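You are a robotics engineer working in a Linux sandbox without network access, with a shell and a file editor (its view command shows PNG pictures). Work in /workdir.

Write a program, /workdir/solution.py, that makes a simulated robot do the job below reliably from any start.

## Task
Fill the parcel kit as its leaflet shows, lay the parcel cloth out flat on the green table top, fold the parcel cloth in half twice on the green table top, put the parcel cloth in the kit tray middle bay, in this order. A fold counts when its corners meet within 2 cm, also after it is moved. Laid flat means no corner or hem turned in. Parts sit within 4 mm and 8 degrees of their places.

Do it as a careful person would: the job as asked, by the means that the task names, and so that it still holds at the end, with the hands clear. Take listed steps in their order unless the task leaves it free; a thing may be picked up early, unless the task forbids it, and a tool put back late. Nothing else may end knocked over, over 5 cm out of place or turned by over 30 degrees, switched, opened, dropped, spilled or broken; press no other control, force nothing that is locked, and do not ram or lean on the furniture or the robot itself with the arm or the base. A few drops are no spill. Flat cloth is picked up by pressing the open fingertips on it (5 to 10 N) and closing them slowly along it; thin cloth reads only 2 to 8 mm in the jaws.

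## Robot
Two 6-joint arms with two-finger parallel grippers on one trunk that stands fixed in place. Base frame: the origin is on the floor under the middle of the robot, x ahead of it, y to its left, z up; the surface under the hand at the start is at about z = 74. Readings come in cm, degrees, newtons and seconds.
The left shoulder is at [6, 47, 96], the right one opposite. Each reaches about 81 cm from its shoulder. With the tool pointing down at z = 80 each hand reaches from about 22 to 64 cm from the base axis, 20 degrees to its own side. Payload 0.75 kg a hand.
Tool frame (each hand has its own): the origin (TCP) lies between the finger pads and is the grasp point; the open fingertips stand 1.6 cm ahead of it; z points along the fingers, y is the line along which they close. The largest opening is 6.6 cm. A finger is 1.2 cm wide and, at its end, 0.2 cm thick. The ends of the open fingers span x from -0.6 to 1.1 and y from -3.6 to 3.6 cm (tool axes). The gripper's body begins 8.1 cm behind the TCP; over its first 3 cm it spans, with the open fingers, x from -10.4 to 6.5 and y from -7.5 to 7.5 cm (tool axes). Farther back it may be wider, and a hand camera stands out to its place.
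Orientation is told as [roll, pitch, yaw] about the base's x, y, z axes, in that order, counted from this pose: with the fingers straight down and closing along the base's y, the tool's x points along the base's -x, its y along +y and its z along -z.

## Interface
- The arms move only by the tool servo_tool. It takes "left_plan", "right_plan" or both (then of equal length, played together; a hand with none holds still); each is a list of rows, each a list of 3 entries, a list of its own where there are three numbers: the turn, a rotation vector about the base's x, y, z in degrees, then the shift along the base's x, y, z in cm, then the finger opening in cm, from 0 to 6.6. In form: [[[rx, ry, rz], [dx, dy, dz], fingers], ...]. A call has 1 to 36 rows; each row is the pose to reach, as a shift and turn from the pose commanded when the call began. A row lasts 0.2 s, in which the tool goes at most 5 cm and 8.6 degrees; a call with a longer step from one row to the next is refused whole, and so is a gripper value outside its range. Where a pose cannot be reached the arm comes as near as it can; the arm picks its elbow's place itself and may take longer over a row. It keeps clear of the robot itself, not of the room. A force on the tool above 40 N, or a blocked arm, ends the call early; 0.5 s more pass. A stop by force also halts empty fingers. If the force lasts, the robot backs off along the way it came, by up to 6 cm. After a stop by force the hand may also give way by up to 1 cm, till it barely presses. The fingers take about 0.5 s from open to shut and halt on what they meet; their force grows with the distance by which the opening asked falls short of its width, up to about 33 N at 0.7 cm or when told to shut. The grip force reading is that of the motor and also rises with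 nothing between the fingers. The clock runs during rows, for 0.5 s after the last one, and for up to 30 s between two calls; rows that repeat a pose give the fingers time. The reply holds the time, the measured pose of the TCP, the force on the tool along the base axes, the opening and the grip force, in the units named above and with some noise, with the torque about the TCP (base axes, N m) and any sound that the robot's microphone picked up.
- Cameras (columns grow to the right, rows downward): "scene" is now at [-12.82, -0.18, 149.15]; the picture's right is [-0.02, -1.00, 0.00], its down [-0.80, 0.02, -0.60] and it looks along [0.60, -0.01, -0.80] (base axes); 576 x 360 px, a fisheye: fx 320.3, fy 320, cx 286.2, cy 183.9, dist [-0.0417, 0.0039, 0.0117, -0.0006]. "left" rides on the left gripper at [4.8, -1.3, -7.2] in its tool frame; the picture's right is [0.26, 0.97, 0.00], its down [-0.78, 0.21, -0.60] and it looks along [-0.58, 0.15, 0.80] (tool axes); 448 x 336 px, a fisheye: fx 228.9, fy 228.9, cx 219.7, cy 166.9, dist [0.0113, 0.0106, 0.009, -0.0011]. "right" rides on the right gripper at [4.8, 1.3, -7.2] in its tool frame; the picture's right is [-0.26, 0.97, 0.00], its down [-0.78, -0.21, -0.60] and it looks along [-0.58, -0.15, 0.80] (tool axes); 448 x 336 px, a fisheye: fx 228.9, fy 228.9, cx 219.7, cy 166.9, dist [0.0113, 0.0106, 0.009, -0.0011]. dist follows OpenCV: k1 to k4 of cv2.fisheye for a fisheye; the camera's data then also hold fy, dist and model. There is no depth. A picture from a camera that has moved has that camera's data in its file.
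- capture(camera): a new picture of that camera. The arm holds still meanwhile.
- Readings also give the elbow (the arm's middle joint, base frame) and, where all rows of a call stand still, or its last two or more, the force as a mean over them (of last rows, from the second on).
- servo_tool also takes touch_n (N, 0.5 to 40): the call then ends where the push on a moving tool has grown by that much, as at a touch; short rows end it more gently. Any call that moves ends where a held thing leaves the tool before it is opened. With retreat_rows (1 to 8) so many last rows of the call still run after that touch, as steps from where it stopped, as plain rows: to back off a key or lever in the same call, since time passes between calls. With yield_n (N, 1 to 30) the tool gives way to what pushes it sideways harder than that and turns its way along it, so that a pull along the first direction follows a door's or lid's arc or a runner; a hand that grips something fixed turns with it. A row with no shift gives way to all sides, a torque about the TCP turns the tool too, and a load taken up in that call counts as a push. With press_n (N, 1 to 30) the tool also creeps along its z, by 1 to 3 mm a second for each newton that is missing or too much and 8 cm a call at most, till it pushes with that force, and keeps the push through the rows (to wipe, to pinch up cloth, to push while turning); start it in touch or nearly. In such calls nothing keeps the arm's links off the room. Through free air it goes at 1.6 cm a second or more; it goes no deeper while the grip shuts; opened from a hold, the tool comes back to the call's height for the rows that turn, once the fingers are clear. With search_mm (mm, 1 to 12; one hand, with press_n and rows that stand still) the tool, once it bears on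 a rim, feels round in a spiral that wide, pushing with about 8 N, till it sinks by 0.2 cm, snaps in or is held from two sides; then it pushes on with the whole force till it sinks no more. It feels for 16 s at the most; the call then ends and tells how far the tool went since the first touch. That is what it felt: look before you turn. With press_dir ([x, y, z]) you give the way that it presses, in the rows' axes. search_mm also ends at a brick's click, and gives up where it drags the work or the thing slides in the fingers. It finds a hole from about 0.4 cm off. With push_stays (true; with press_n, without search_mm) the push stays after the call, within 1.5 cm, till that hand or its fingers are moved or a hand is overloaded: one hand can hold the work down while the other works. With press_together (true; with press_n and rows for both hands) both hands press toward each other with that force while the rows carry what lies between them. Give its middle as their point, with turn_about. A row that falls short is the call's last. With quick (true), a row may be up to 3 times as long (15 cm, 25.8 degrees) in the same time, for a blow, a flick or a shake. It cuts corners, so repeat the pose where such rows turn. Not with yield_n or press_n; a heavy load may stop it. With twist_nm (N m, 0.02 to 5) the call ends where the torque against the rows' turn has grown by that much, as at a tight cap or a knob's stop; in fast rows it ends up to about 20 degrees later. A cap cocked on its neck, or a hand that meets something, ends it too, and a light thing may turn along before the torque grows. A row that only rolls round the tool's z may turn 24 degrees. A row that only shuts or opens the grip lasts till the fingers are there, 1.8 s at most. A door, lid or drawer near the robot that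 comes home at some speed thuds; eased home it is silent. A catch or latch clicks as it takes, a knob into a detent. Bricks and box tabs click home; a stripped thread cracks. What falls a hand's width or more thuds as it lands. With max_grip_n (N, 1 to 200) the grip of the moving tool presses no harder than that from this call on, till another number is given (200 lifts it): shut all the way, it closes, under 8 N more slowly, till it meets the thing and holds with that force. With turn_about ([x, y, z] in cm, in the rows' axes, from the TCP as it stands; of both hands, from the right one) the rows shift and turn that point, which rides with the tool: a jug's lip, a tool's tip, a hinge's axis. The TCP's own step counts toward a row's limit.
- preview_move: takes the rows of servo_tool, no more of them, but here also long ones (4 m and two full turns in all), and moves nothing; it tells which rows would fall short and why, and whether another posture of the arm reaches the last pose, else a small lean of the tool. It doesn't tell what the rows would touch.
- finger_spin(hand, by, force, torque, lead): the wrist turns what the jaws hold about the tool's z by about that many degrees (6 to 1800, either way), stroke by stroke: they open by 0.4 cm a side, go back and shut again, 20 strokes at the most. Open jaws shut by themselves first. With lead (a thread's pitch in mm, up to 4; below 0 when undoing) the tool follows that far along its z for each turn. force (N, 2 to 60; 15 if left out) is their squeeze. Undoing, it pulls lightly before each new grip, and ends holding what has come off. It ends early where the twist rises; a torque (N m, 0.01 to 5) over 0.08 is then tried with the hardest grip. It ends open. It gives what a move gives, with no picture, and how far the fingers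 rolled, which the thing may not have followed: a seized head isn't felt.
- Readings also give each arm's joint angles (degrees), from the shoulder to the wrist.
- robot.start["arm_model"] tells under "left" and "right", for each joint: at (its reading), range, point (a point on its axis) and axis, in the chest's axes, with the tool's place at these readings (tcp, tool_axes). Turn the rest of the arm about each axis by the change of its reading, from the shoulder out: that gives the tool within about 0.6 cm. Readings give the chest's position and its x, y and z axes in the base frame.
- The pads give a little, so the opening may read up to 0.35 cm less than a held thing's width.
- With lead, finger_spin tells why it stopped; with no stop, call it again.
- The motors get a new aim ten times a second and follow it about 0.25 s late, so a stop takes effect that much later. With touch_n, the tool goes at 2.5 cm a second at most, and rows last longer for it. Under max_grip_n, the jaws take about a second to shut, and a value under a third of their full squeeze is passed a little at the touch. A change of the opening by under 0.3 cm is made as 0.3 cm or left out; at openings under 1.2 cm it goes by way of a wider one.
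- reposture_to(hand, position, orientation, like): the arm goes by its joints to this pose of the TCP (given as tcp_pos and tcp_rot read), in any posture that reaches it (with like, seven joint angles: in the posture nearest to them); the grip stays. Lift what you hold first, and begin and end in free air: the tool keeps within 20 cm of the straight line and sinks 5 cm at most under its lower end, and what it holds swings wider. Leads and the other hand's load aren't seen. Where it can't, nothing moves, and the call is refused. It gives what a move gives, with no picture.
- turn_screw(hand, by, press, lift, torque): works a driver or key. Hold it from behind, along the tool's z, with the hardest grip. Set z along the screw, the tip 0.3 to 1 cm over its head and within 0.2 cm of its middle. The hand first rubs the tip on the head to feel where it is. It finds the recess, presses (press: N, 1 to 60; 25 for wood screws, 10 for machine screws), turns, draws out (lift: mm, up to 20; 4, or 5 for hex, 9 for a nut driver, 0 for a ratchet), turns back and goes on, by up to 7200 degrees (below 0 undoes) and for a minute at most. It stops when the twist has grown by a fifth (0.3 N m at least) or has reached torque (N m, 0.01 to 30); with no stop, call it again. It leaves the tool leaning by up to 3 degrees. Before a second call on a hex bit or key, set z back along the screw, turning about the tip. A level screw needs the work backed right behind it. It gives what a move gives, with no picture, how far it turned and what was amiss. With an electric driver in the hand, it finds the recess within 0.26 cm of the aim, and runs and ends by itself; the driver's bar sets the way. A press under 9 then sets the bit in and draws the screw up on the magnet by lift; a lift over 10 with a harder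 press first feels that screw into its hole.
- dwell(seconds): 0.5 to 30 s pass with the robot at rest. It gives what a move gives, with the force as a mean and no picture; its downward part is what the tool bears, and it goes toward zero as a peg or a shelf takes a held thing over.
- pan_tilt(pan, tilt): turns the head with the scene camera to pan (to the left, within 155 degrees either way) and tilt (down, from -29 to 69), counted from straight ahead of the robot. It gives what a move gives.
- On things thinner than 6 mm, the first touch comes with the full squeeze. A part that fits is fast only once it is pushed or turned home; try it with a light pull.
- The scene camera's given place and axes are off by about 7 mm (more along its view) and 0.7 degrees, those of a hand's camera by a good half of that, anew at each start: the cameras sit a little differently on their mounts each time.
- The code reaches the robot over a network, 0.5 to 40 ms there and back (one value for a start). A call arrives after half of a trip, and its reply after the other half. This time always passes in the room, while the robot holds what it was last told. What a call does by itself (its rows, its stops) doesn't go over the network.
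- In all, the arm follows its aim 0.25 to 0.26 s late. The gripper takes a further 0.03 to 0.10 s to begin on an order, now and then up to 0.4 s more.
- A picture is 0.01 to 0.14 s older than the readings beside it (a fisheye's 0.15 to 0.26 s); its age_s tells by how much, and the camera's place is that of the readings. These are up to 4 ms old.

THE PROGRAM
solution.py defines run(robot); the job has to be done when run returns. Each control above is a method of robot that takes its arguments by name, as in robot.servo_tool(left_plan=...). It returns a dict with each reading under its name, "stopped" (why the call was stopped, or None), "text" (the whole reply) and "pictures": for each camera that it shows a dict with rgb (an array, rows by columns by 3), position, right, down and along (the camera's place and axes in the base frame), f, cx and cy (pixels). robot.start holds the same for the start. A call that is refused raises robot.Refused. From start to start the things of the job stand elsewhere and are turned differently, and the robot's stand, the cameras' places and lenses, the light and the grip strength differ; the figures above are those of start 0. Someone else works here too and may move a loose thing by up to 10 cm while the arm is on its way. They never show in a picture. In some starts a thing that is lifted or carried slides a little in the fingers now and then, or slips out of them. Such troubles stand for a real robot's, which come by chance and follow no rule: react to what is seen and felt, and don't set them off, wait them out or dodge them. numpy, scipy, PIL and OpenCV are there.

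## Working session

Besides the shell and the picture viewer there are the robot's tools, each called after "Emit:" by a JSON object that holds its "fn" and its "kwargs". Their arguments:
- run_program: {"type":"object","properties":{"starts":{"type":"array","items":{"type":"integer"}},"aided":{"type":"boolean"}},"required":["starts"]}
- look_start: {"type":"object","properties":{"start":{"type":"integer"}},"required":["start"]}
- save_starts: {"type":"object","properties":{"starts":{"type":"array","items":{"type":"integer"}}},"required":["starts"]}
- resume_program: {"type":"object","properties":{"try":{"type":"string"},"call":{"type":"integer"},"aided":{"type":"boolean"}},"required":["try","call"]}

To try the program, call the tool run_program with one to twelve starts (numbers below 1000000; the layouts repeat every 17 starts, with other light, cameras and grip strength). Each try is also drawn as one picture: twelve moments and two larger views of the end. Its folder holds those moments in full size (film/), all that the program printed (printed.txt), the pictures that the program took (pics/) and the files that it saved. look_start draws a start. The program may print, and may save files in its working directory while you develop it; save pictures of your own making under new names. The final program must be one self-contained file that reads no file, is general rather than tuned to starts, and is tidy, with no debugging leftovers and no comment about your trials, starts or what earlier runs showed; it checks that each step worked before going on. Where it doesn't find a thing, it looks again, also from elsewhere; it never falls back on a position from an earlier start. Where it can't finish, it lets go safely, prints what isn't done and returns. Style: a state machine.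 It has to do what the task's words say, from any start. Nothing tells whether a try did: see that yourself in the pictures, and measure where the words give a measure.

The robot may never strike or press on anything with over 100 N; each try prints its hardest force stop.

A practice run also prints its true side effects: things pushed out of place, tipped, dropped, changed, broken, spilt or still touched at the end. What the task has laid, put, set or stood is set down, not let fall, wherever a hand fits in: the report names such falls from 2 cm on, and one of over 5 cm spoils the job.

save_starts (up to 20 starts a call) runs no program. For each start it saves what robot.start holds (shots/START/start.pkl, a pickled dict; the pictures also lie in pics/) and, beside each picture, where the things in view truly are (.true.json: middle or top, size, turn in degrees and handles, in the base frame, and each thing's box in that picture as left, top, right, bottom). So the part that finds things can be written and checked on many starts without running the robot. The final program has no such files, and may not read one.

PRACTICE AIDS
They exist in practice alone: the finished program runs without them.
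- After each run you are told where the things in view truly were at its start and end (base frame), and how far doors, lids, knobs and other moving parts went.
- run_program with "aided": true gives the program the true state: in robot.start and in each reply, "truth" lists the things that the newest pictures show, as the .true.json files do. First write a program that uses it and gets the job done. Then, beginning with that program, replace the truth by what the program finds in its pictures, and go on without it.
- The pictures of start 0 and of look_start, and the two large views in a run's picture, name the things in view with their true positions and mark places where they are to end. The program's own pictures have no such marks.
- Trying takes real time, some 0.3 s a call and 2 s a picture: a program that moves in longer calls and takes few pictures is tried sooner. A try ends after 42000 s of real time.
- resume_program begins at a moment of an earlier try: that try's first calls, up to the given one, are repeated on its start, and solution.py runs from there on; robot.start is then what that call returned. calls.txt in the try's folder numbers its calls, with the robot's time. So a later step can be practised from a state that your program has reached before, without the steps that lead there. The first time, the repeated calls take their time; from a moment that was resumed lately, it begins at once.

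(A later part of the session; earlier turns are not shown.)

Emit:
{"fn": "run_program", "kwargs": {"starts": [75,76,77,78,79,80,81,82,83,84,85,86], "aided": true}}

```text
start 75: the program ran to its end; ended at 1438 s after 681 calls; force stops 0; side effects: none; picture: runs/021_start75/film.png
truly, at the start (base frame, cm): black foam block middle [29.1, 43.4, 76.0], turned -23.0 degrees; pink foam block middle [34.2, 25.1, 76.0], turned -90.0 degrees; thread reel middle [40.8, 12.4, 77.1], turned 98.0 degrees; gum bottle middle [24.6, -5.7, 77.9], turned -103.0 degrees; gum bottle middle [32.5, 9.8, 77.9], turned 120.0 degrees; thread reel middle [59.7, 11.6, 77.1], turned 127.0 degrees; candle middle [33.5, 19.4, 78.2], turned -105.0 degrees; wax stick middle [33.8, -7.0, 74.8], turned -110.0 degrees; parcel seal middle [28.1, -11.7, 78.2], turned -44.0 degrees; wax stick middle [26.3, 6.8, 74.8], turned -66.0 degrees; candle middle [37.6, -15.5, 78.2], turned -77.0 degrees; parcel cloth middle [48.6, -4.1, 75.6], its own corners [[37.7, 1.0, 74.1], [50.1, 1.9, 74.4], [61.8, -9.3, 74.1], [43.9, -18.6, 74.1]], 32% lying open; green table top top [47.0, -5.0, 74.0], turned -90.0 degrees; kit tray middle bay top [34.0, -38.0, 74.4], turned -90.0 degrees; kit tray middle [34.0, -38.0, 75.5], turned -90.0 degrees; parcel kit leaflet middle [66.2, 37.2, 87.3], turned -91.0 degrees
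truly, at the end (base frame, cm): black foam block middle [33.6, -25.9, 76.4], turned 89.0 degrees; pink foam block middle [33.1, -50.7, 76.4], turned 89.0 degrees; thread reel middle [42.7, -26.1, 77.5], turned 36.0 degrees; gum bottle middle [36.7, -26.0, 78.3], turned -104.0 degrees; gum bottle middle [30.7, -25.9, 78.3], turned 89.0 degrees; thread reel middle [24.7, -25.7, 77.5], turned -11.0 degrees; candle middle [23.8, -50.6, 78.6], turned 179.0 degrees; wax stick middle [37.8, -50.8, 78.9], turned -179.0 degrees; parcel seal middle [33.1, -50.7, 78.6], turned -105.0 degrees; wax stick middle [28.4, -50.7, 78.9], turned 179.0 degrees; candle middle [42.6, -50.9, 78.6], turned -122.0 degrees; parcel cloth middle [33.7, -39.2, 75.9], its own corners [[40.8, -33.2, 75.0], [39.7, -33.3, 74.6], [43.1, -31.9, 74.5], [41.3, -32.0, 74.5]], 21% lying open; green table top top [47.0, -5.0, 74.0], turned -90.0 degrees; kit tray middle bay top [33.5, -38.3, 74.4], turned -91.0 degrees; kit tray middle [33.5, -38.3, 75.5], turned -91.0 degrees
calibrate: the right camera's sightings do not agree
the cloth is not flat yet: it measures 27.0 by 20.8 cm
the cloth is not flat yet: it measures 28.9 by 28.5 cm
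the cloth is not flat yet: it measures 31.3 by 29.4 cm
the cloth is not flat yet: it measures 34.4 by 29.3 cm
the cloth is not flat yet: a side is not straight
the cloth is not flat yet: a side is not straight
the cloth is not flat yet: a corner is turned in

start 76: the program ran to its end; ended at 887 s after 472 calls; force stops 0; side effects: none; picture: runs/021_start76/film.png
truly, at the start (base frame, cm): black foam block middle [35.0, 38.0, 76.0], turned 32.0 degrees; pink foam block middle [38.5, 21.0, 76.0], turned -90.0 degrees; thread reel middle [27.2, 12.9, 77.1], turned 141.0 degrees; gum bottle middle [38.2, -13.3, 77.9], turned 168.0 degrees; gum bottle middle [37.3, -5.2, 77.9], turned 167.0 degrees; thread reel middle [35.9, 1.5, 77.1], turned 98.0 degrees; candle middle [45.5, 5.7, 78.2], turned -79.0 degrees; wax stick middle [30.3, -12.7, 74.8], turned -109.0 degrees; parcel seal middle [55.1, -20.5, 78.2], turned -175.0 degrees; wax stick middle [29.9, 2.7, 74.8], turned -86.0 degrees; candle middle [40.1, -20.9, 78.2], turned -104.0 degrees; parcel cloth middle [52.0, -4.3, 75.8], its own corners [[41.2, 0.7, 74.1], [51.9, 5.8, 74.3], [65.0, -7.2, 74.1], [47.4, -17.0, 74.1]], 34% lying open; green table top top [52.0, -10.0, 74.0], turned -90.0 degrees; kit tray middle bay top [39.0, -43.0, 74.4], turned -90.0 degrees; kit tray middle [39.0, -43.0, 75.5], turned -90.0 degrees; parcel kit leaflet middle [64.7, 27.3, 87.3], turned -96.0 degrees
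truly, at the end (base frame, cm): black foam block middle [39.0, -30.2, 76.4], turned 89.0 degrees; pink foam block middle [38.4, -55.2, 76.4], turned 89.0 degrees; thread reel middle [48.0, -30.5, 77.5], turned 94.0 degrees; gum bottle middle [35.9, -30.2, 78.3], turned 136.0 degrees; gum bottle middle [41.9, -30.3, 78.3], turned 121.0 degrees; thread reel middle [29.9, -30.1, 77.5], turned 80.0 degrees; candle middle [28.9, -55.0, 78.6], turned -96.0 degrees; wax stick middle [43.0, -55.4, 78.9], turned 91.0 degrees; parcel seal middle [38.3, -55.3, 78.6], turned -134.0 degrees; wax stick middle [33.6, -55.2, 78.9], turned 91.0 degrees; candle middle [47.7, -55.4, 78.6], turned -151.0 degrees; parcel cloth middle [38.8, -42.9, 76.0], its own corners [[46.3, -35.5, 74.5], [42.3, -39.4, 76.6], [48.7, -36.5, 74.5], [48.5, -36.1, 74.5]], 21% lying open; green table top top [52.0, -10.0, 74.0], turned -90.0 degrees; kit tray middle bay top [38.7, -42.7, 74.4], turned -91.0 degrees; kit tray middle [38.7, -42.7, 75.5], turned -91.0 degrees; foam corner middle [13.6, 87.0, 75.8], turned -90.0 degrees
seat: the black foam block is not seen in its place
the cloth is not flat yet: it measures 26.1 by 23.0 cm

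start 77: the program ran to its end; ended at 1132 s after 556 calls; force stops 0; side effects: none; picture: runs/021_start77/film.png
truly, at the start (base frame, cm): black foam block middle [39.8, 39.0, 76.0], turned -128.0 degrees; pink foam block middle [40.4, 19.7, 76.0], turned -96.0 degrees; thread reel middle [48.9, 9.9, 77.1], turned 78.0 degrees; gum bottle middle [37.4, -6.2, 77.9], turned 77.0 degrees; gum bottle middle [50.2, -22.4, 77.9], turned 64.0 degrees; thread reel middle [41.6, 9.4, 77.1], turned 179.0 degrees; candle middle [25.7, 10.6, 78.2], turned -56.0 degrees; wax stick middle [25.2, -4.3, 74.8], turned -90.0 degrees; parcel seal middle [40.7, -17.1, 78.2], turned -89.0 degrees; wax stick middle [32.6, 2.6, 74.8], turned -96.0 degrees; candle middle [41.1, -24.7, 78.2], turned -102.0 degrees; parcel cloth middle [48.9, -4.5, 75.9], its own corners [[39.8, -1.4, 74.1], [52.1, 0.6, 74.1], [63.4, -6.4, 74.1], [46.3, -16.3, 74.1]], 28% lying open; green table top top [52.0, -10.0, 74.0], turned -90.0 degrees; kit tray middle bay top [39.0, -43.0, 74.4], turned -90.0 degrees; kit tray middle [39.0, -43.0, 75.5], turned -90.0 degrees; parcel kit leaflet middle [66.9, 23.3, 87.3], turned -86.0 degrees
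truly, at the end (base frame, cm): black foam block middle [39.4, -30.6, 76.4], turned -91.0 degrees; pink foam block middle [38.7, -55.6, 76.4], turned 89.0 degrees; thread reel middle [48.5, -30.9, 77.5], turned 18.0 degrees; gum bottle middle [42.5, -30.6, 78.3], turned 31.0 degrees; gum bottle middle [36.4, -30.6, 78.3], turned 63.0 degrees; thread reel middle [30.4, -30.5, 77.5], turned -167.0 degrees; candle middle [29.2, -55.3, 78.6], turned -146.0 degrees; wax stick middle [43.3, -55.7, 78.9], turned 179.0 degrees; parcel seal middle [38.7, -55.6, 78.6], turned -150.0 degrees; wax stick middle [34.0, -55.5, 78.9], turned -179.0 degrees; candle middle [48.1, -55.7, 78.6], turned -148.0 degrees; parcel cloth middle [35.7, -6.1, 75.3], its own corners [[33.5, 2.1, 74.5], [28.8, -11.6, 74.1], [32.9, -2.2, 74.4], [30.1, -3.9, 76.4]], 18% lying open; green table top top [52.0, -10.0, 74.0], turned -90.0 degrees; kit tray middle bay top [39.1, -43.1, 74.4], turned -91.0 degrees; parcel kit leaflet middle [66.9, 23.3, 87.3], turned -86.0 degrees; kit tray middle [39.1, -43.1, 75.5], turned -91.0 degrees
seat: the black foam block is not seen in its place
the cloth is not flat yet: it measures 25.8 by 18.1 cm
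the cloth is not flat yet: it measures 27.9 by 31.8 cm
the cloth is not flat yet: it measures 35.5 by 28.8 cm
the cloth is not flat yet: it measures 25.9 by 32.8 cm
spread: the cloth has been moved
the cloth is not flat yet: it measures 25.6 by 32.4 cm
the cloth is not flat yet: it measures 28.2 by 37.5 cm
the cloth is not flat yet: a side is not straight
the cloth is not flat yet: a side is not straight
the cloth is not flat yet: it measures 17.5 by 14.9 cm

start 78: the program ran to its end; ended at 1040 s after 505 calls; force stops 0; side effects: none; picture: runs/021_start78/film.png
truly, at the start (base frame, cm): black foam block middle [36.9, 42.2, 76.0], turned -90.0 degrees; pink foam block middle [40.4, 28.0, 76.0], turned -75.0 degrees; thread reel middle [33.0, 11.0, 77.1], turned -89.0 degrees; gum bottle middle [22.5, -8.9, 77.9], turned -84.0 degrees; gum bottle middle [34.9, -7.2, 77.9], turned -25.0 degrees; thread reel middle [39.2, 11.1, 77.1], turned -3.0 degrees; candle middle [28.4, 18.7, 78.2], turned -121.0 degrees; wax stick middle [20.1, 1.2, 74.8], turned -77.0 degrees; parcel seal middle [37.1, -13.6, 78.2], turned -10.0 degrees; wax stick middle [26.3, 2.9, 74.8], turned -93.0 degrees; candle middle [30.5, -17.2, 78.2], turned -72.0 degrees; parcel cloth middle [46.1, -1.8, 75.7], its own corners [[36.4, 4.2, 74.1], [49.3, 4.1, 74.1], [62.0, -5.9, 74.1], [39.8, -15.1, 74.1]], 34% lying open; green table top top [47.0, -5.0, 74.0], turned -90.0 degrees; kit tray middle bay top [34.0, -38.0, 74.4], turned -90.0 degrees; kit tray middle [34.0, -38.0, 75.5], turned -90.0 degrees; parcel kit leaflet middle [64.6, 28.2, 87.3], turned -89.0 degrees
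truly, at the end (base frame, cm): black foam block middle [33.8, -25.6, 76.4], turned 89.0 degrees; pink foam block middle [33.6, -50.7, 76.4], turned 90.0 degrees; thread reel middle [42.9, -25.8, 77.5], turned -120.0 degrees; gum bottle middle [36.8, -25.8, 78.3], turned -114.0 degrees; gum bottle middle [30.9, -25.6, 78.3], turned 5.0 degrees; thread reel middle [24.8, -25.5, 77.5], turned 41.0 degrees; candle middle [24.3, -50.6, 78.6], turned -92.0 degrees; wax stick middle [38.3, -50.7, 78.9], turned -90.0 degrees; parcel seal middle [33.6, -50.7, 78.6], turned -70.0 degrees; wax stick middle [28.9, -50.6, 78.9], turned 180.0 degrees; candle middle [43.0, -50.8, 78.6], turned -133.0 degrees; parcel cloth middle [34.8, -39.0, 76.3], its own corners [[43.8, -31.7, 74.8], [42.1, -30.3, 74.5], [28.8, -46.2, 76.4], [44.9, -30.9, 74.5]], 20% lying open; green table top top [47.0, -5.0, 74.0], turned -90.0 degrees; kit tray middle bay top [33.7, -38.1, 74.4], turned -90.0 degrees; kit tray middle [33.7, -38.1, 75.5], turned -90.0 degrees
the cloth is not flat yet: it measures 24.0 by 24.1 cm
spread: the cloth has left the fingers
the cloth is not flat yet: it measures 23.2 by 13.8 cm
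the cloth is not flat yet: it measures 32.3 by 29.5 cm
the cloth is not flat yet: it measures 29.0 by 36.7 cm

start 79: the simulator could not run this start; take another

start 80: the program ran to its end; ended at 1262 s after 626 calls; force stops 0; side effects: none; picture: runs/021_start80/film.png
truly, at the start (base frame, cm): black foam block middle [45.0, 39.2, 76.0], turned -116.0 degrees; pink foam block middle [42.1, 23.9, 76.0], turned 91.0 degrees; thread reel middle [30.2, 8.1, 77.1], turned 162.0 degrees; gum bottle middle [25.1, -11.0, 77.9], turned -71.0 degrees; gum bottle middle [31.2, 15.9, 77.9], turned 106.0 degrees; thread reel middle [48.7, 12.5, 77.1], turned -43.0 degrees; candle middle [40.6, 12.1, 78.2], turned -106.0 degrees; wax stick middle [37.6, 1.9, 74.8], turned -92.0 degrees; parcel seal middle [50.5, -19.6, 78.2], turned -143.0 degrees; wax stick middle [33.3, -5.6, 74.8], turned -87.0 degrees; candle middle [38.4, -19.1, 78.2], turned -88.0 degrees; parcel cloth middle [54.6, -5.9, 75.7], its own corners [[46.3, 1.2, 74.1], [58.4, -0.5, 74.1], [68.8, -11.8, 74.1], [47.3, -19.0, 74.1]], 33% lying open; green table top top [52.0, -10.0, 74.0], turned -90.0 degrees; kit tray middle bay top [39.0, -43.0, 74.4], turned -90.0 degrees; kit tray middle [39.0, -43.0, 75.5], turned -90.0 degrees; parcel kit leaflet middle [69.0, 31.0, 87.3], turned -91.0 degrees
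truly, at the end (base frame, cm): black foam block middle [38.0, -30.2, 76.4], turned 91.0 degrees; pink foam block middle [38.4, -55.1, 76.4], turned -89.0 degrees; thread reel middle [29.0, -30.4, 77.5], turned 132.0 degrees; gum bottle middle [35.1, -30.2, 78.3], turned -124.0 degrees; gum bottle middle [41.0, -30.2, 78.3], turned -166.0 degrees; thread reel middle [47.1, -30.0, 77.5], turned -117.0 degrees; candle middle [29.0, -55.2, 78.6], turned -120.0 degrees; wax stick middle [33.7, -55.1, 78.9], turned -86.0 degrees; parcel seal middle [38.3, -55.1, 78.6], turned 157.0 degrees; wax stick middle [43.1, -55.0, 78.9], turned -89.0 degrees; candle middle [47.8, -54.9, 78.6], turned -147.0 degrees; parcel cloth middle [36.5, -42.9, 75.0], its own corners [[45.1, -40.0, 79.2], [46.1, -39.4, 77.1], [43.9, -37.0, 75.1], [45.8, -37.7, 74.9]], 25% lying open; green table top top [52.0, -10.0, 74.0], turned -90.0 degrees; kit tray middle bay top [38.3, -42.6, 74.4], turned -89.0 degrees; kit tray middle [38.3, -42.6, 75.5], turned -89.0 degrees; foam corner middle [13.6, 87.0, 75.8], turned -90.0 degrees
seat: the black foam block is not seen in its place
the cloth is not flat yet: it measures 23.4 by 24.0 cm
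the cloth is not flat yet: it measures 28.1 by 39.9 cm
the cloth is not flat yet: it measures 35.0 by 29.4 cm
the cloth is not flat yet: a corner is turned in
a layer of the cloth was left behind
stow: the right hand cannot take the packet to the tray

start 81: the program ran to its end; ended at 1163 s after 578 calls; force stops 0; side effects: none; picture: runs/021_start81/film.png
truly, at the start (base frame, cm): black foam block middle [35.4, 33.7, 76.0], turned -70.0 degrees; pink foam block middle [34.2, 15.3, 76.0], turned -90.0 degrees; thread reel middle [23.3, 3.3, 77.1], turned -104.0 degrees; gum bottle middle [21.7, -17.8, 77.9], turned -96.0 degrees; gum bottle middle [31.2, -15.9, 77.9], turned -68.0 degrees; thread reel middle [40.5, 2.3, 77.1], turned 10.0 degrees; candle middle [27.2, 9.4, 78.2], turned -64.0 degrees; wax stick middle [24.2, -9.3, 74.8], turned -98.0 degrees; parcel seal middle [47.2, -26.3, 78.2], turned -16.0 degrees; wax stick middle [28.6, -3.6, 74.8], turned -95.0 degrees; candle middle [30.4, -28.2, 78.2], turned -122.0 degrees; parcel cloth middle [49.3, -12.6, 75.8], its own corners [[40.0, -7.3, 74.1], [52.5, -7.7, 74.1], [62.2, -18.0, 74.1], [47.2, -25.0, 74.1]], 32% lying open; green table top top [47.0, -15.0, 74.0], turned -90.0 degrees; kit tray middle bay top [34.0, -48.0, 74.4], turned -90.0 degrees; kit tray middle [34.0, -48.0, 75.5], turned -90.0 degrees; parcel kit leaflet middle [62.7, 26.8, 87.3], turned -91.0 degrees
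truly, at the end (base frame, cm): black foam block middle [33.9, -35.8, 76.4], turned 89.0 degrees; pink foam block middle [33.6, -60.7, 76.4], turned 90.0 degrees; thread reel middle [24.9, -35.9, 77.5], turned -149.0 degrees; gum bottle middle [30.9, -35.8, 78.3], turned -128.0 degrees; gum bottle middle [36.7, -35.9, 78.3], turned -98.0 degrees; thread reel middle [42.8, -36.0, 77.5], turned -36.0 degrees; candle middle [24.3, -60.6, 78.6], turned -155.0 degrees; wax stick middle [38.4, -60.7, 78.9], turned -88.0 degrees; parcel seal middle [33.5, -60.7, 78.6], turned -76.0 degrees; wax stick middle [28.9, -60.7, 78.9], turned 180.0 degrees; candle middle [43.1, -60.7, 78.6], turned 179.0 degrees; parcel cloth middle [33.6, -2.0, 75.9], its own corners [[39.7, -9.6, 75.3], [33.0, -0.7, 75.1], [25.4, 3.2, 74.1], [36.1, -6.8, 74.6]], 19% lying open; green table top top [47.0, -15.0, 74.0], turned -90.0 degrees; kit tray middle bay top [33.7, -48.3, 74.4], turned -90.0 degrees; parcel kit leaflet middle [62.7, 26.8, 87.3], turned -91.0 degrees; kit tray middle [33.7, -48.3, 75.5], turned -90.0 degrees
seat: the black foam block is not seen in its place
take: a move was stopped: stopped in row 5 (right hand): the held thing left the tool; the commanded pose is now the measured one
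the cloth is not flat yet: it measures 17.6 by 26.4 cm
the cloth is not flat yet: it measures 20.6 by 39.6 cm
the cloth is not flat yet: it measures 22.5 by 41.5 cm
the cloth is not flat yet: it measures 29.6 by 26.0 cm
the cloth is not flat yet: it measures 31.0 by 25.1 cm
the cloth is not flat yet: a side is not straight
the cloth is not flat yet: a side is not straight
the cloth is not flat yet: a side is not straight
the cloth is not flat yet: it measures 18.9 by 15.9 cm

start 82: the program ran to its end; ended at 1186 s after 593 calls; force stops 0; side effects: none; picture: runs/021_start82/film.png
truly, at the start (base frame, cm): black foam block middle [33.9, 39.2, 76.0], turned -18.0 degrees; pink foam block middle [40.1, 20.0, 76.0], turned -93.0 degrees; thread reel middle [35.8, 2.8, 77.1], turned 96.0 degrees; gum bottle middle [40.6, -11.8, 77.9], turned 53.0 degrees; gum bottle middle [50.0, -21.5, 77.9], turned 114.0 degrees; thread reel middle [50.4, 6.5, 77.1], turned 137.0 degrees; candle middle [30.1, 11.3, 78.2], turned -57.0 degrees; wax stick middle [29.9, -12.8, 74.8], turned -119.0 degrees; parcel seal middle [26.5, -23.3, 78.2], turned -70.0 degrees; wax stick middle [30.3, -1.2, 74.8], turned -88.0 degrees; candle middle [37.7, -18.4, 78.2], turned -79.0 degrees; parcel cloth middle [45.9, -5.6, 75.7], its own corners [[37.1, -0.6, 74.1], [49.9, 1.9, 75.1], [62.4, -4.8, 74.1], [40.7, -17.6, 74.4]], 31% lying open; green table top top [52.0, -10.0, 74.0], turned -90.0 degrees; kit tray middle bay top [39.0, -43.0, 74.4], turned -90.0 degrees; kit tray middle [39.0, -43.0, 75.5], turned -90.0 degrees
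truly, at the end (base frame, cm): black foam block middle [38.5, -30.5, 76.4], turned 90.0 degrees; pink foam block middle [38.4, -55.6, 76.4], turned 90.0 degrees; thread reel middle [47.6, -30.6, 77.5], turned 51.0 degrees; gum bottle middle [41.5, -30.6, 78.3], turned -22.0 degrees; gum bottle middle [35.4, -30.5, 78.3], turned 113.0 degrees; thread reel middle [29.4, -30.5, 77.5], turned 166.0 degrees; candle middle [29.0, -55.5, 78.6], turned -176.0 degrees; wax stick middle [43.0, -55.6, 78.9], turned 93.0 degrees; parcel seal middle [38.3, -55.6, 78.6], turned -145.0 degrees; wax stick middle [33.7, -55.6, 78.9], turned 92.0 degrees; candle middle [47.9, -55.6, 78.6], turned -139.0 degrees; parcel cloth middle [37.0, -44.2, 75.4], its own corners [[45.0, -40.1, 74.7], [44.7, -42.4, 74.5], [43.5, -36.1, 74.5], [43.0, -39.2, 75.2]], 22% lying open; green table top top [52.0, -10.0, 74.0], turned -90.0 degrees; kit tray middle bay top [38.5, -43.0, 74.4], turned -90.0 degrees; kit tray middle [38.5, -43.0, 75.5], turned -90.0 degrees; foam corner middle [13.6, 87.0, 75.8], turned -90.0 degrees
the cloth is not flat yet: it measures 24.2 by 19.4 cm
the cloth is not flat yet: it measures 27.5 by 30.5 cm
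the cloth is not flat yet: it measures 27.8 by 36.6 cm
the cloth is not flat yet: a corner is turned in
a layer of the cloth was left behind
a layer of the cloth was left behind

start 83: the program ran to its end; ended at 1131 s after 532 calls; force stops 0; side effects: none; picture: runs/021_start83/film.png
truly, at the start (base frame, cm): black foam block middle [33.5, 23.7, 76.0], turned -89.0 degrees; pink foam block middle [33.8, 16.5, 76.0], turned -91.0 degrees; thread reel middle [43.5, 37.5, 77.1], turned -130.0 degrees; gum bottle middle [21.9, 7.8, 77.9], turned -46.0 degrees; gum bottle middle [38.7, -25.7, 77.9], turned 80.0 degrees; thread reel middle [44.3, 1.6, 77.1], turned -8.0 degrees; candle middle [23.2, 2.6, 78.2], turned -62.0 degrees; wax stick middle [20.0, -5.3, 74.8], turned -95.0 degrees; parcel seal middle [45.1, -27.8, 78.2], turned 179.0 degrees; wax stick middle [29.5, -16.0, 74.8], turned -128.0 degrees; candle middle [39.1, -19.0, 78.2], turned -69.0 degrees; parcel cloth middle [43.3, -11.6, 75.9], its own corners [[33.7, -7.9, 74.1], [47.0, -3.4, 74.3], [58.7, -14.0, 74.1], [45.5, -15.8, 75.9]], 26% lying open; green table top top [47.0, -15.0, 74.0], turned -90.0 degrees; kit tray middle bay top [34.0, -48.0, 74.4], turned -90.0 degrees; kit tray middle [34.0, -48.0, 75.5], turned -90.0 degrees; parcel kit leaflet middle [66.9, 27.0, 87.3], turned -90.0 degrees
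truly, at the end (base frame, cm): black foam block middle [33.8, -35.5, 76.4], turned 90.0 degrees; pink foam block middle [33.7, -60.5, 76.4], turned 90.0 degrees; thread reel middle [24.8, -35.4, 77.5], turned 140.0 degrees; gum bottle middle [30.8, -35.5, 78.3], turned -76.0 degrees; gum bottle middle [36.8, -35.4, 78.3], turned 110.0 degrees; thread reel middle [42.6, -35.4, 77.5], turned -37.0 degrees; candle middle [24.3, -60.4, 78.6], turned -169.0 degrees; wax stick middle [29.0, -60.5, 78.9], turned 92.0 degrees; parcel seal middle [33.7, -60.5, 78.6], turned -152.0 degrees; wax stick middle [38.4, -60.4, 78.9], turned 92.0 degrees; candle middle [43.1, -60.5, 78.6], turned -129.0 degrees; parcel cloth middle [36.2, 5.7, 74.3], its own corners [[25.5, -10.2, 74.3], [50.1, -8.9, 74.6], [50.6, 26.3, 74.6], [23.2, 25.5, 74.1]], 86% lying open; green table top top [47.0, -15.0, 74.0], turned -90.0 degrees; kit tray middle bay top [33.7, -48.1, 74.4], turned -90.0 degrees; parcel kit leaflet middle [66.9, 27.0, 87.3], turned -90.0 degrees; kit tray middle [33.7, -48.1, 75.5], turned -90.0 degrees
the cloth is not flat yet: it measures 16.1 by 25.1 cm
the cloth is not flat yet: it measures 23.0 by 35.5 cm
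the cloth is not flat yet: it measures 27.9 by 40.4 cm
the cloth is not flat yet: it measures 29.1 by 39.0 cm
the cloth is not flat yet: a side is not straight
the cloth is not flat yet: a side is not straight
the cloth is not flat yet: it measures 35.5 by 29.6 cm
the cloth is not flat yet: it measures 28.3 by 37.5 cm

start 84: the program ran to its end; ended at 1332 s after 649 calls; force stops 0; side effects: none; picture: runs/021_start84/film.png
truly, at the start (base frame, cm): black foam block middle [38.9, 38.5, 76.0], turned 119.0 degrees; pink foam block middle [39.6, 18.9, 76.0], turned -91.0 degrees; thread reel middle [28.8, -19.0, 77.1], turned -137.0 degrees; gum bottle middle [35.3, -15.6, 77.9], turned -76.0 degrees; gum bottle middle [42.1, -21.8, 77.9], turned 29.0 degrees; thread reel middle [51.1, 12.5, 77.1], turned -103.0 degrees; candle middle [39.2, 7.7, 78.2], turned -85.0 degrees; wax stick middle [25.3, 2.3, 74.8], turned -101.0 degrees; parcel seal middle [44.9, 10.1, 78.2], turned 86.0 degrees; wax stick middle [33.5, 4.5, 74.8], turned -89.0 degrees; candle middle [34.9, -9.0, 78.2], turned -121.0 degrees; parcel cloth middle [50.7, -5.8, 75.7], its own corners [[41.7, -1.6, 74.1], [53.7, 2.6, 74.8], [65.0, -8.8, 74.1], [46.8, -19.1, 74.1]], 30% lying open; green table top top [52.0, -10.0, 74.0], turned -90.0 degrees; kit tray middle bay top [39.0, -43.0, 74.4], turned -90.0 degrees; kit tray middle [39.0, -43.0, 75.5], turned -90.0 degrees; parcel kit leaflet middle [68.5, 26.5, 87.3], turned -87.0 degrees
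truly, at the end (base frame, cm): black foam block middle [38.7, -30.5, 76.4], turned -91.0 degrees; pink foam block middle [38.4, -55.5, 76.4], turned -91.0 degrees; thread reel middle [47.7, -30.6, 77.5], turned -165.0 degrees; gum bottle middle [41.8, -30.5, 78.3], turned -107.0 degrees; gum bottle middle [35.7, -30.4, 78.3], turned 12.0 degrees; thread reel middle [29.8, -30.5, 77.5], turned -151.0 degrees; candle middle [47.9, -55.5, 78.6], turned -146.0 degrees; wax stick middle [33.7, -55.4, 78.9], turned -91.0 degrees; parcel seal middle [38.4, -55.4, 78.6], turned 116.0 degrees; wax stick middle [43.2, -55.5, 78.9], turned 1.0 degrees; candle middle [29.1, -55.3, 78.6], turned 164.0 degrees; parcel cloth middle [34.9, -43.3, 76.0], its own corners [[45.1, -38.0, 74.5], [42.1, -34.1, 74.5], [30.2, -47.1, 74.5], [47.4, -37.5, 74.7]], 25% lying open; green table top top [52.0, -10.0, 74.0], turned -90.0 degrees; kit tray middle bay top [38.7, -43.0, 74.4], turned -91.0 degrees; kit tray middle [38.7, -43.0, 75.5], turned -91.0 degrees; foam corner middle [13.6, 87.0, 75.8], turned -90.0 degrees
take: the fingers shut to 0.08 cm, not on the thread reel
the cloth is not flat yet: it measures 21.5 by 23.1 cm
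the cloth is not flat yet: a side is not straight
the cloth is not flat yet: a corner is turned in
a layer of the cloth was left behind
a layer of the cloth was left behind
a layer of the cloth was left behind

start 85: the program ran to its end; ended at 1188 s after 577 calls; force stops 0; side effects: none; picture: runs/021_start85/film.png
truly, at the start (base frame, cm): black foam block middle [31.9, 47.0, 76.0], turned 25.0 degrees; pink foam block middle [37.4, 27.6, 76.0], turned -78.0 degrees; thread reel middle [31.7, 17.3, 77.1], turned -95.0 degrees; gum bottle middle [49.0, -13.1, 77.9], turned -147.0 degrees; gum bottle middle [25.4, 0.3, 77.9], turned 121.0 degrees; thread reel middle [44.3, 42.9, 77.1], turned 8.0 degrees; candle middle [20.9, 21.2, 78.2], turned -86.0 degrees; wax stick middle [23.5, 11.9, 74.8], turned -105.0 degrees; parcel seal middle [37.6, 17.2, 78.2], turned 145.0 degrees; wax stick middle [32.1, -0.3, 74.8], turned -114.0 degrees; candle middle [42.1, -8.7, 78.2], turned -118.0 degrees; parcel cloth middle [46.1, 7.1, 75.7], its own corners [[35.1, 14.5, 74.1], [46.9, 14.5, 74.1], [61.2, 4.0, 74.1], [42.1, -6.3, 74.1]], 32% lying open; green table top top [47.0, 0.0, 74.0], turned -90.0 degrees; kit tray middle bay top [34.0, -33.0, 74.4], turned -90.0 degrees; kit tray middle [34.0, -33.0, 75.5], turned -90.0 degrees; parcel kit leaflet middle [62.1, 37.2, 87.3], turned -89.0 degrees
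truly, at the end (base frame, cm): black foam block middle [33.0, -21.1, 76.4], turned 91.0 degrees; pink foam block middle [33.2, -45.9, 76.4], turned 91.0 degrees; thread reel middle [24.1, -21.3, 77.5], turned -49.0 degrees; gum bottle middle [36.0, -21.1, 78.3], turned -146.0 degrees; gum bottle middle [30.1, -21.1, 78.3], turned 46.0 degrees; thread reel middle [42.1, -21.0, 77.5], turned -66.0 degrees; candle middle [23.9, -46.0, 78.6], turned -41.0 degrees; wax stick middle [28.5, -45.9, 78.9], turned -179.0 degrees; parcel seal middle [33.3, -45.9, 78.6], turned 56.0 degrees; wax stick middle [38.0, -45.9, 78.9], turned -179.0 degrees; candle middle [42.7, -45.9, 78.6], turned -161.0 degrees; parcel cloth middle [33.9, 4.5, 74.3], its own corners [[50.9, -10.6, 74.1], [51.6, 18.2, 74.1], [21.2, 18.9, 75.2], [17.8, -8.9, 74.8]], 76% lying open; green table top top [47.0, 0.0, 74.0], turned -90.0 degrees; kit tray middle bay top [33.2, -33.5, 74.4], turned -89.0 degrees; parcel kit leaflet middle [62.1, 37.2, 87.3], turned -89.0 degrees; kit tray middle [33.2, -33.5, 75.5], turned -89.0 degrees
the cloth is not flat yet: it measures 23.4 by 25.8 cm
spread: the cloth has left the fingers
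the cloth is not flat yet: it measures 23.7 by 14.9 cm
the cloth is not flat yet: it measures 34.3 by 28.4 cm
the cloth is not flat yet: it measures 29.3 by 31.5 cm
the cloth is not flat yet: a side is not straight
the cloth is not flat yet: it measures 29.7 by 43.9 cm
the cloth is not flat yet: a corner is turned in
the cloth is not flat yet: it measures 32.5 by 29.8 cm

start 86: the program ran to its end; ended at 1328 s after 680 calls; force stops 0; side effects: none; picture: runs/021_start86/film.png
truly, at the start (base frame, cm): black foam block middle [43.4, 33.8, 76.0], turned 112.0 degrees; pink foam block middle [38.5, 21.0, 76.0], turned -90.0 degrees; thread reel middle [47.9, 7.8, 77.1], turned 174.0 degrees; gum bottle middle [61.9, 2.1, 77.9], turned 175.0 degrees; gum bottle middle [26.3, -19.1, 77.9], turned 176.0 degrees; thread reel middle [35.5, 4.4, 77.1], turned -180.0 degrees; candle middle [48.0, 14.8, 78.2], turned -116.0 degrees; wax stick middle [29.7, -11.0, 74.8], turned -60.0 degrees; parcel seal middle [43.2, -13.5, 78.2], turned -95.0 degrees; wax stick middle [31.2, 2.0, 74.8], turned -93.0 degrees; candle middle [49.1, -23.9, 78.2], turned -61.0 degrees; parcel cloth middle [49.8, -8.8, 75.8], its own corners [[39.7, -5.3, 74.1], [52.9, -4.4, 74.1], [65.2, -11.8, 74.1], [43.9, -18.6, 74.1]], 29% lying open; kit tray middle bay top [39.0, -43.0, 74.4], turned -90.0 degrees; kit tray middle [39.0, -43.0, 75.5], turned -90.0 degrees
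truly, at the end (base frame, cm): black foam block middle [38.6, -30.7, 76.4], turned -90.0 degrees; pink foam block middle [38.7, -55.5, 76.4], turned 90.0 degrees; thread reel middle [29.6, -30.8, 77.5], turned 100.0 degrees; gum bottle middle [35.5, -30.6, 78.3], turned 116.0 degrees; gum bottle middle [41.6, -30.6, 78.3], turned -139.0 degrees; thread reel middle [47.7, -30.6, 77.5], turned 136.0 degrees; candle middle [29.3, -55.6, 78.6], turned 125.0 degrees; wax stick middle [43.5, -55.4, 78.9], turned 3.0 degrees; parcel seal middle [38.7, -55.5, 78.6], turned -154.0 degrees; wax stick middle [34.0, -55.5, 78.9], turned 91.0 degrees; candle middle [48.2, -55.5, 78.6], turned -106.0 degrees; parcel cloth middle [32.8, 2.9, 74.7], its own corners [[35.4, -0.3, 75.0], [24.1, 12.3, 74.5], [25.8, 11.7, 74.1], [29.7, 7.2, 74.1]], 26% lying open; green table top top [52.0, -10.0, 74.0], turned -90.0 degrees; kit tray middle bay top [38.7, -43.1, 74.4], turned -90.0 degrees; kit tray middle [38.7, -43.1, 75.5], turned -90.0 degrees; foam corner middle [13.6, 87.0, 75.8], turned -90.0 degrees
the cloth is not flat yet: it measures 25.4 by 17.1 cm
the cloth is not flat yet: it measures 26.7 by 37.8 cm
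the cloth is not flat yet: it measures 34.5 by 29.1 cm
a layer of the cloth was left behind
stow: the right hand cannot take the packet to the tray
a layer of the cloth was left behind
stow: the right hand cannot take the packet to the tray
stow: the right hand cannot take the packet to the tray
a layer of the cloth was left behind
stow: the right hand cannot take the packet to the tray
stow: the right hand cannot take the packet to the tray
a layer of the cloth was left behind
stow: the right hand cannot take the packet to the tray
stow: the right hand cannot take the packet to the tray
a layer of the cloth was left behind
Not done: it is not in the middle bay
```

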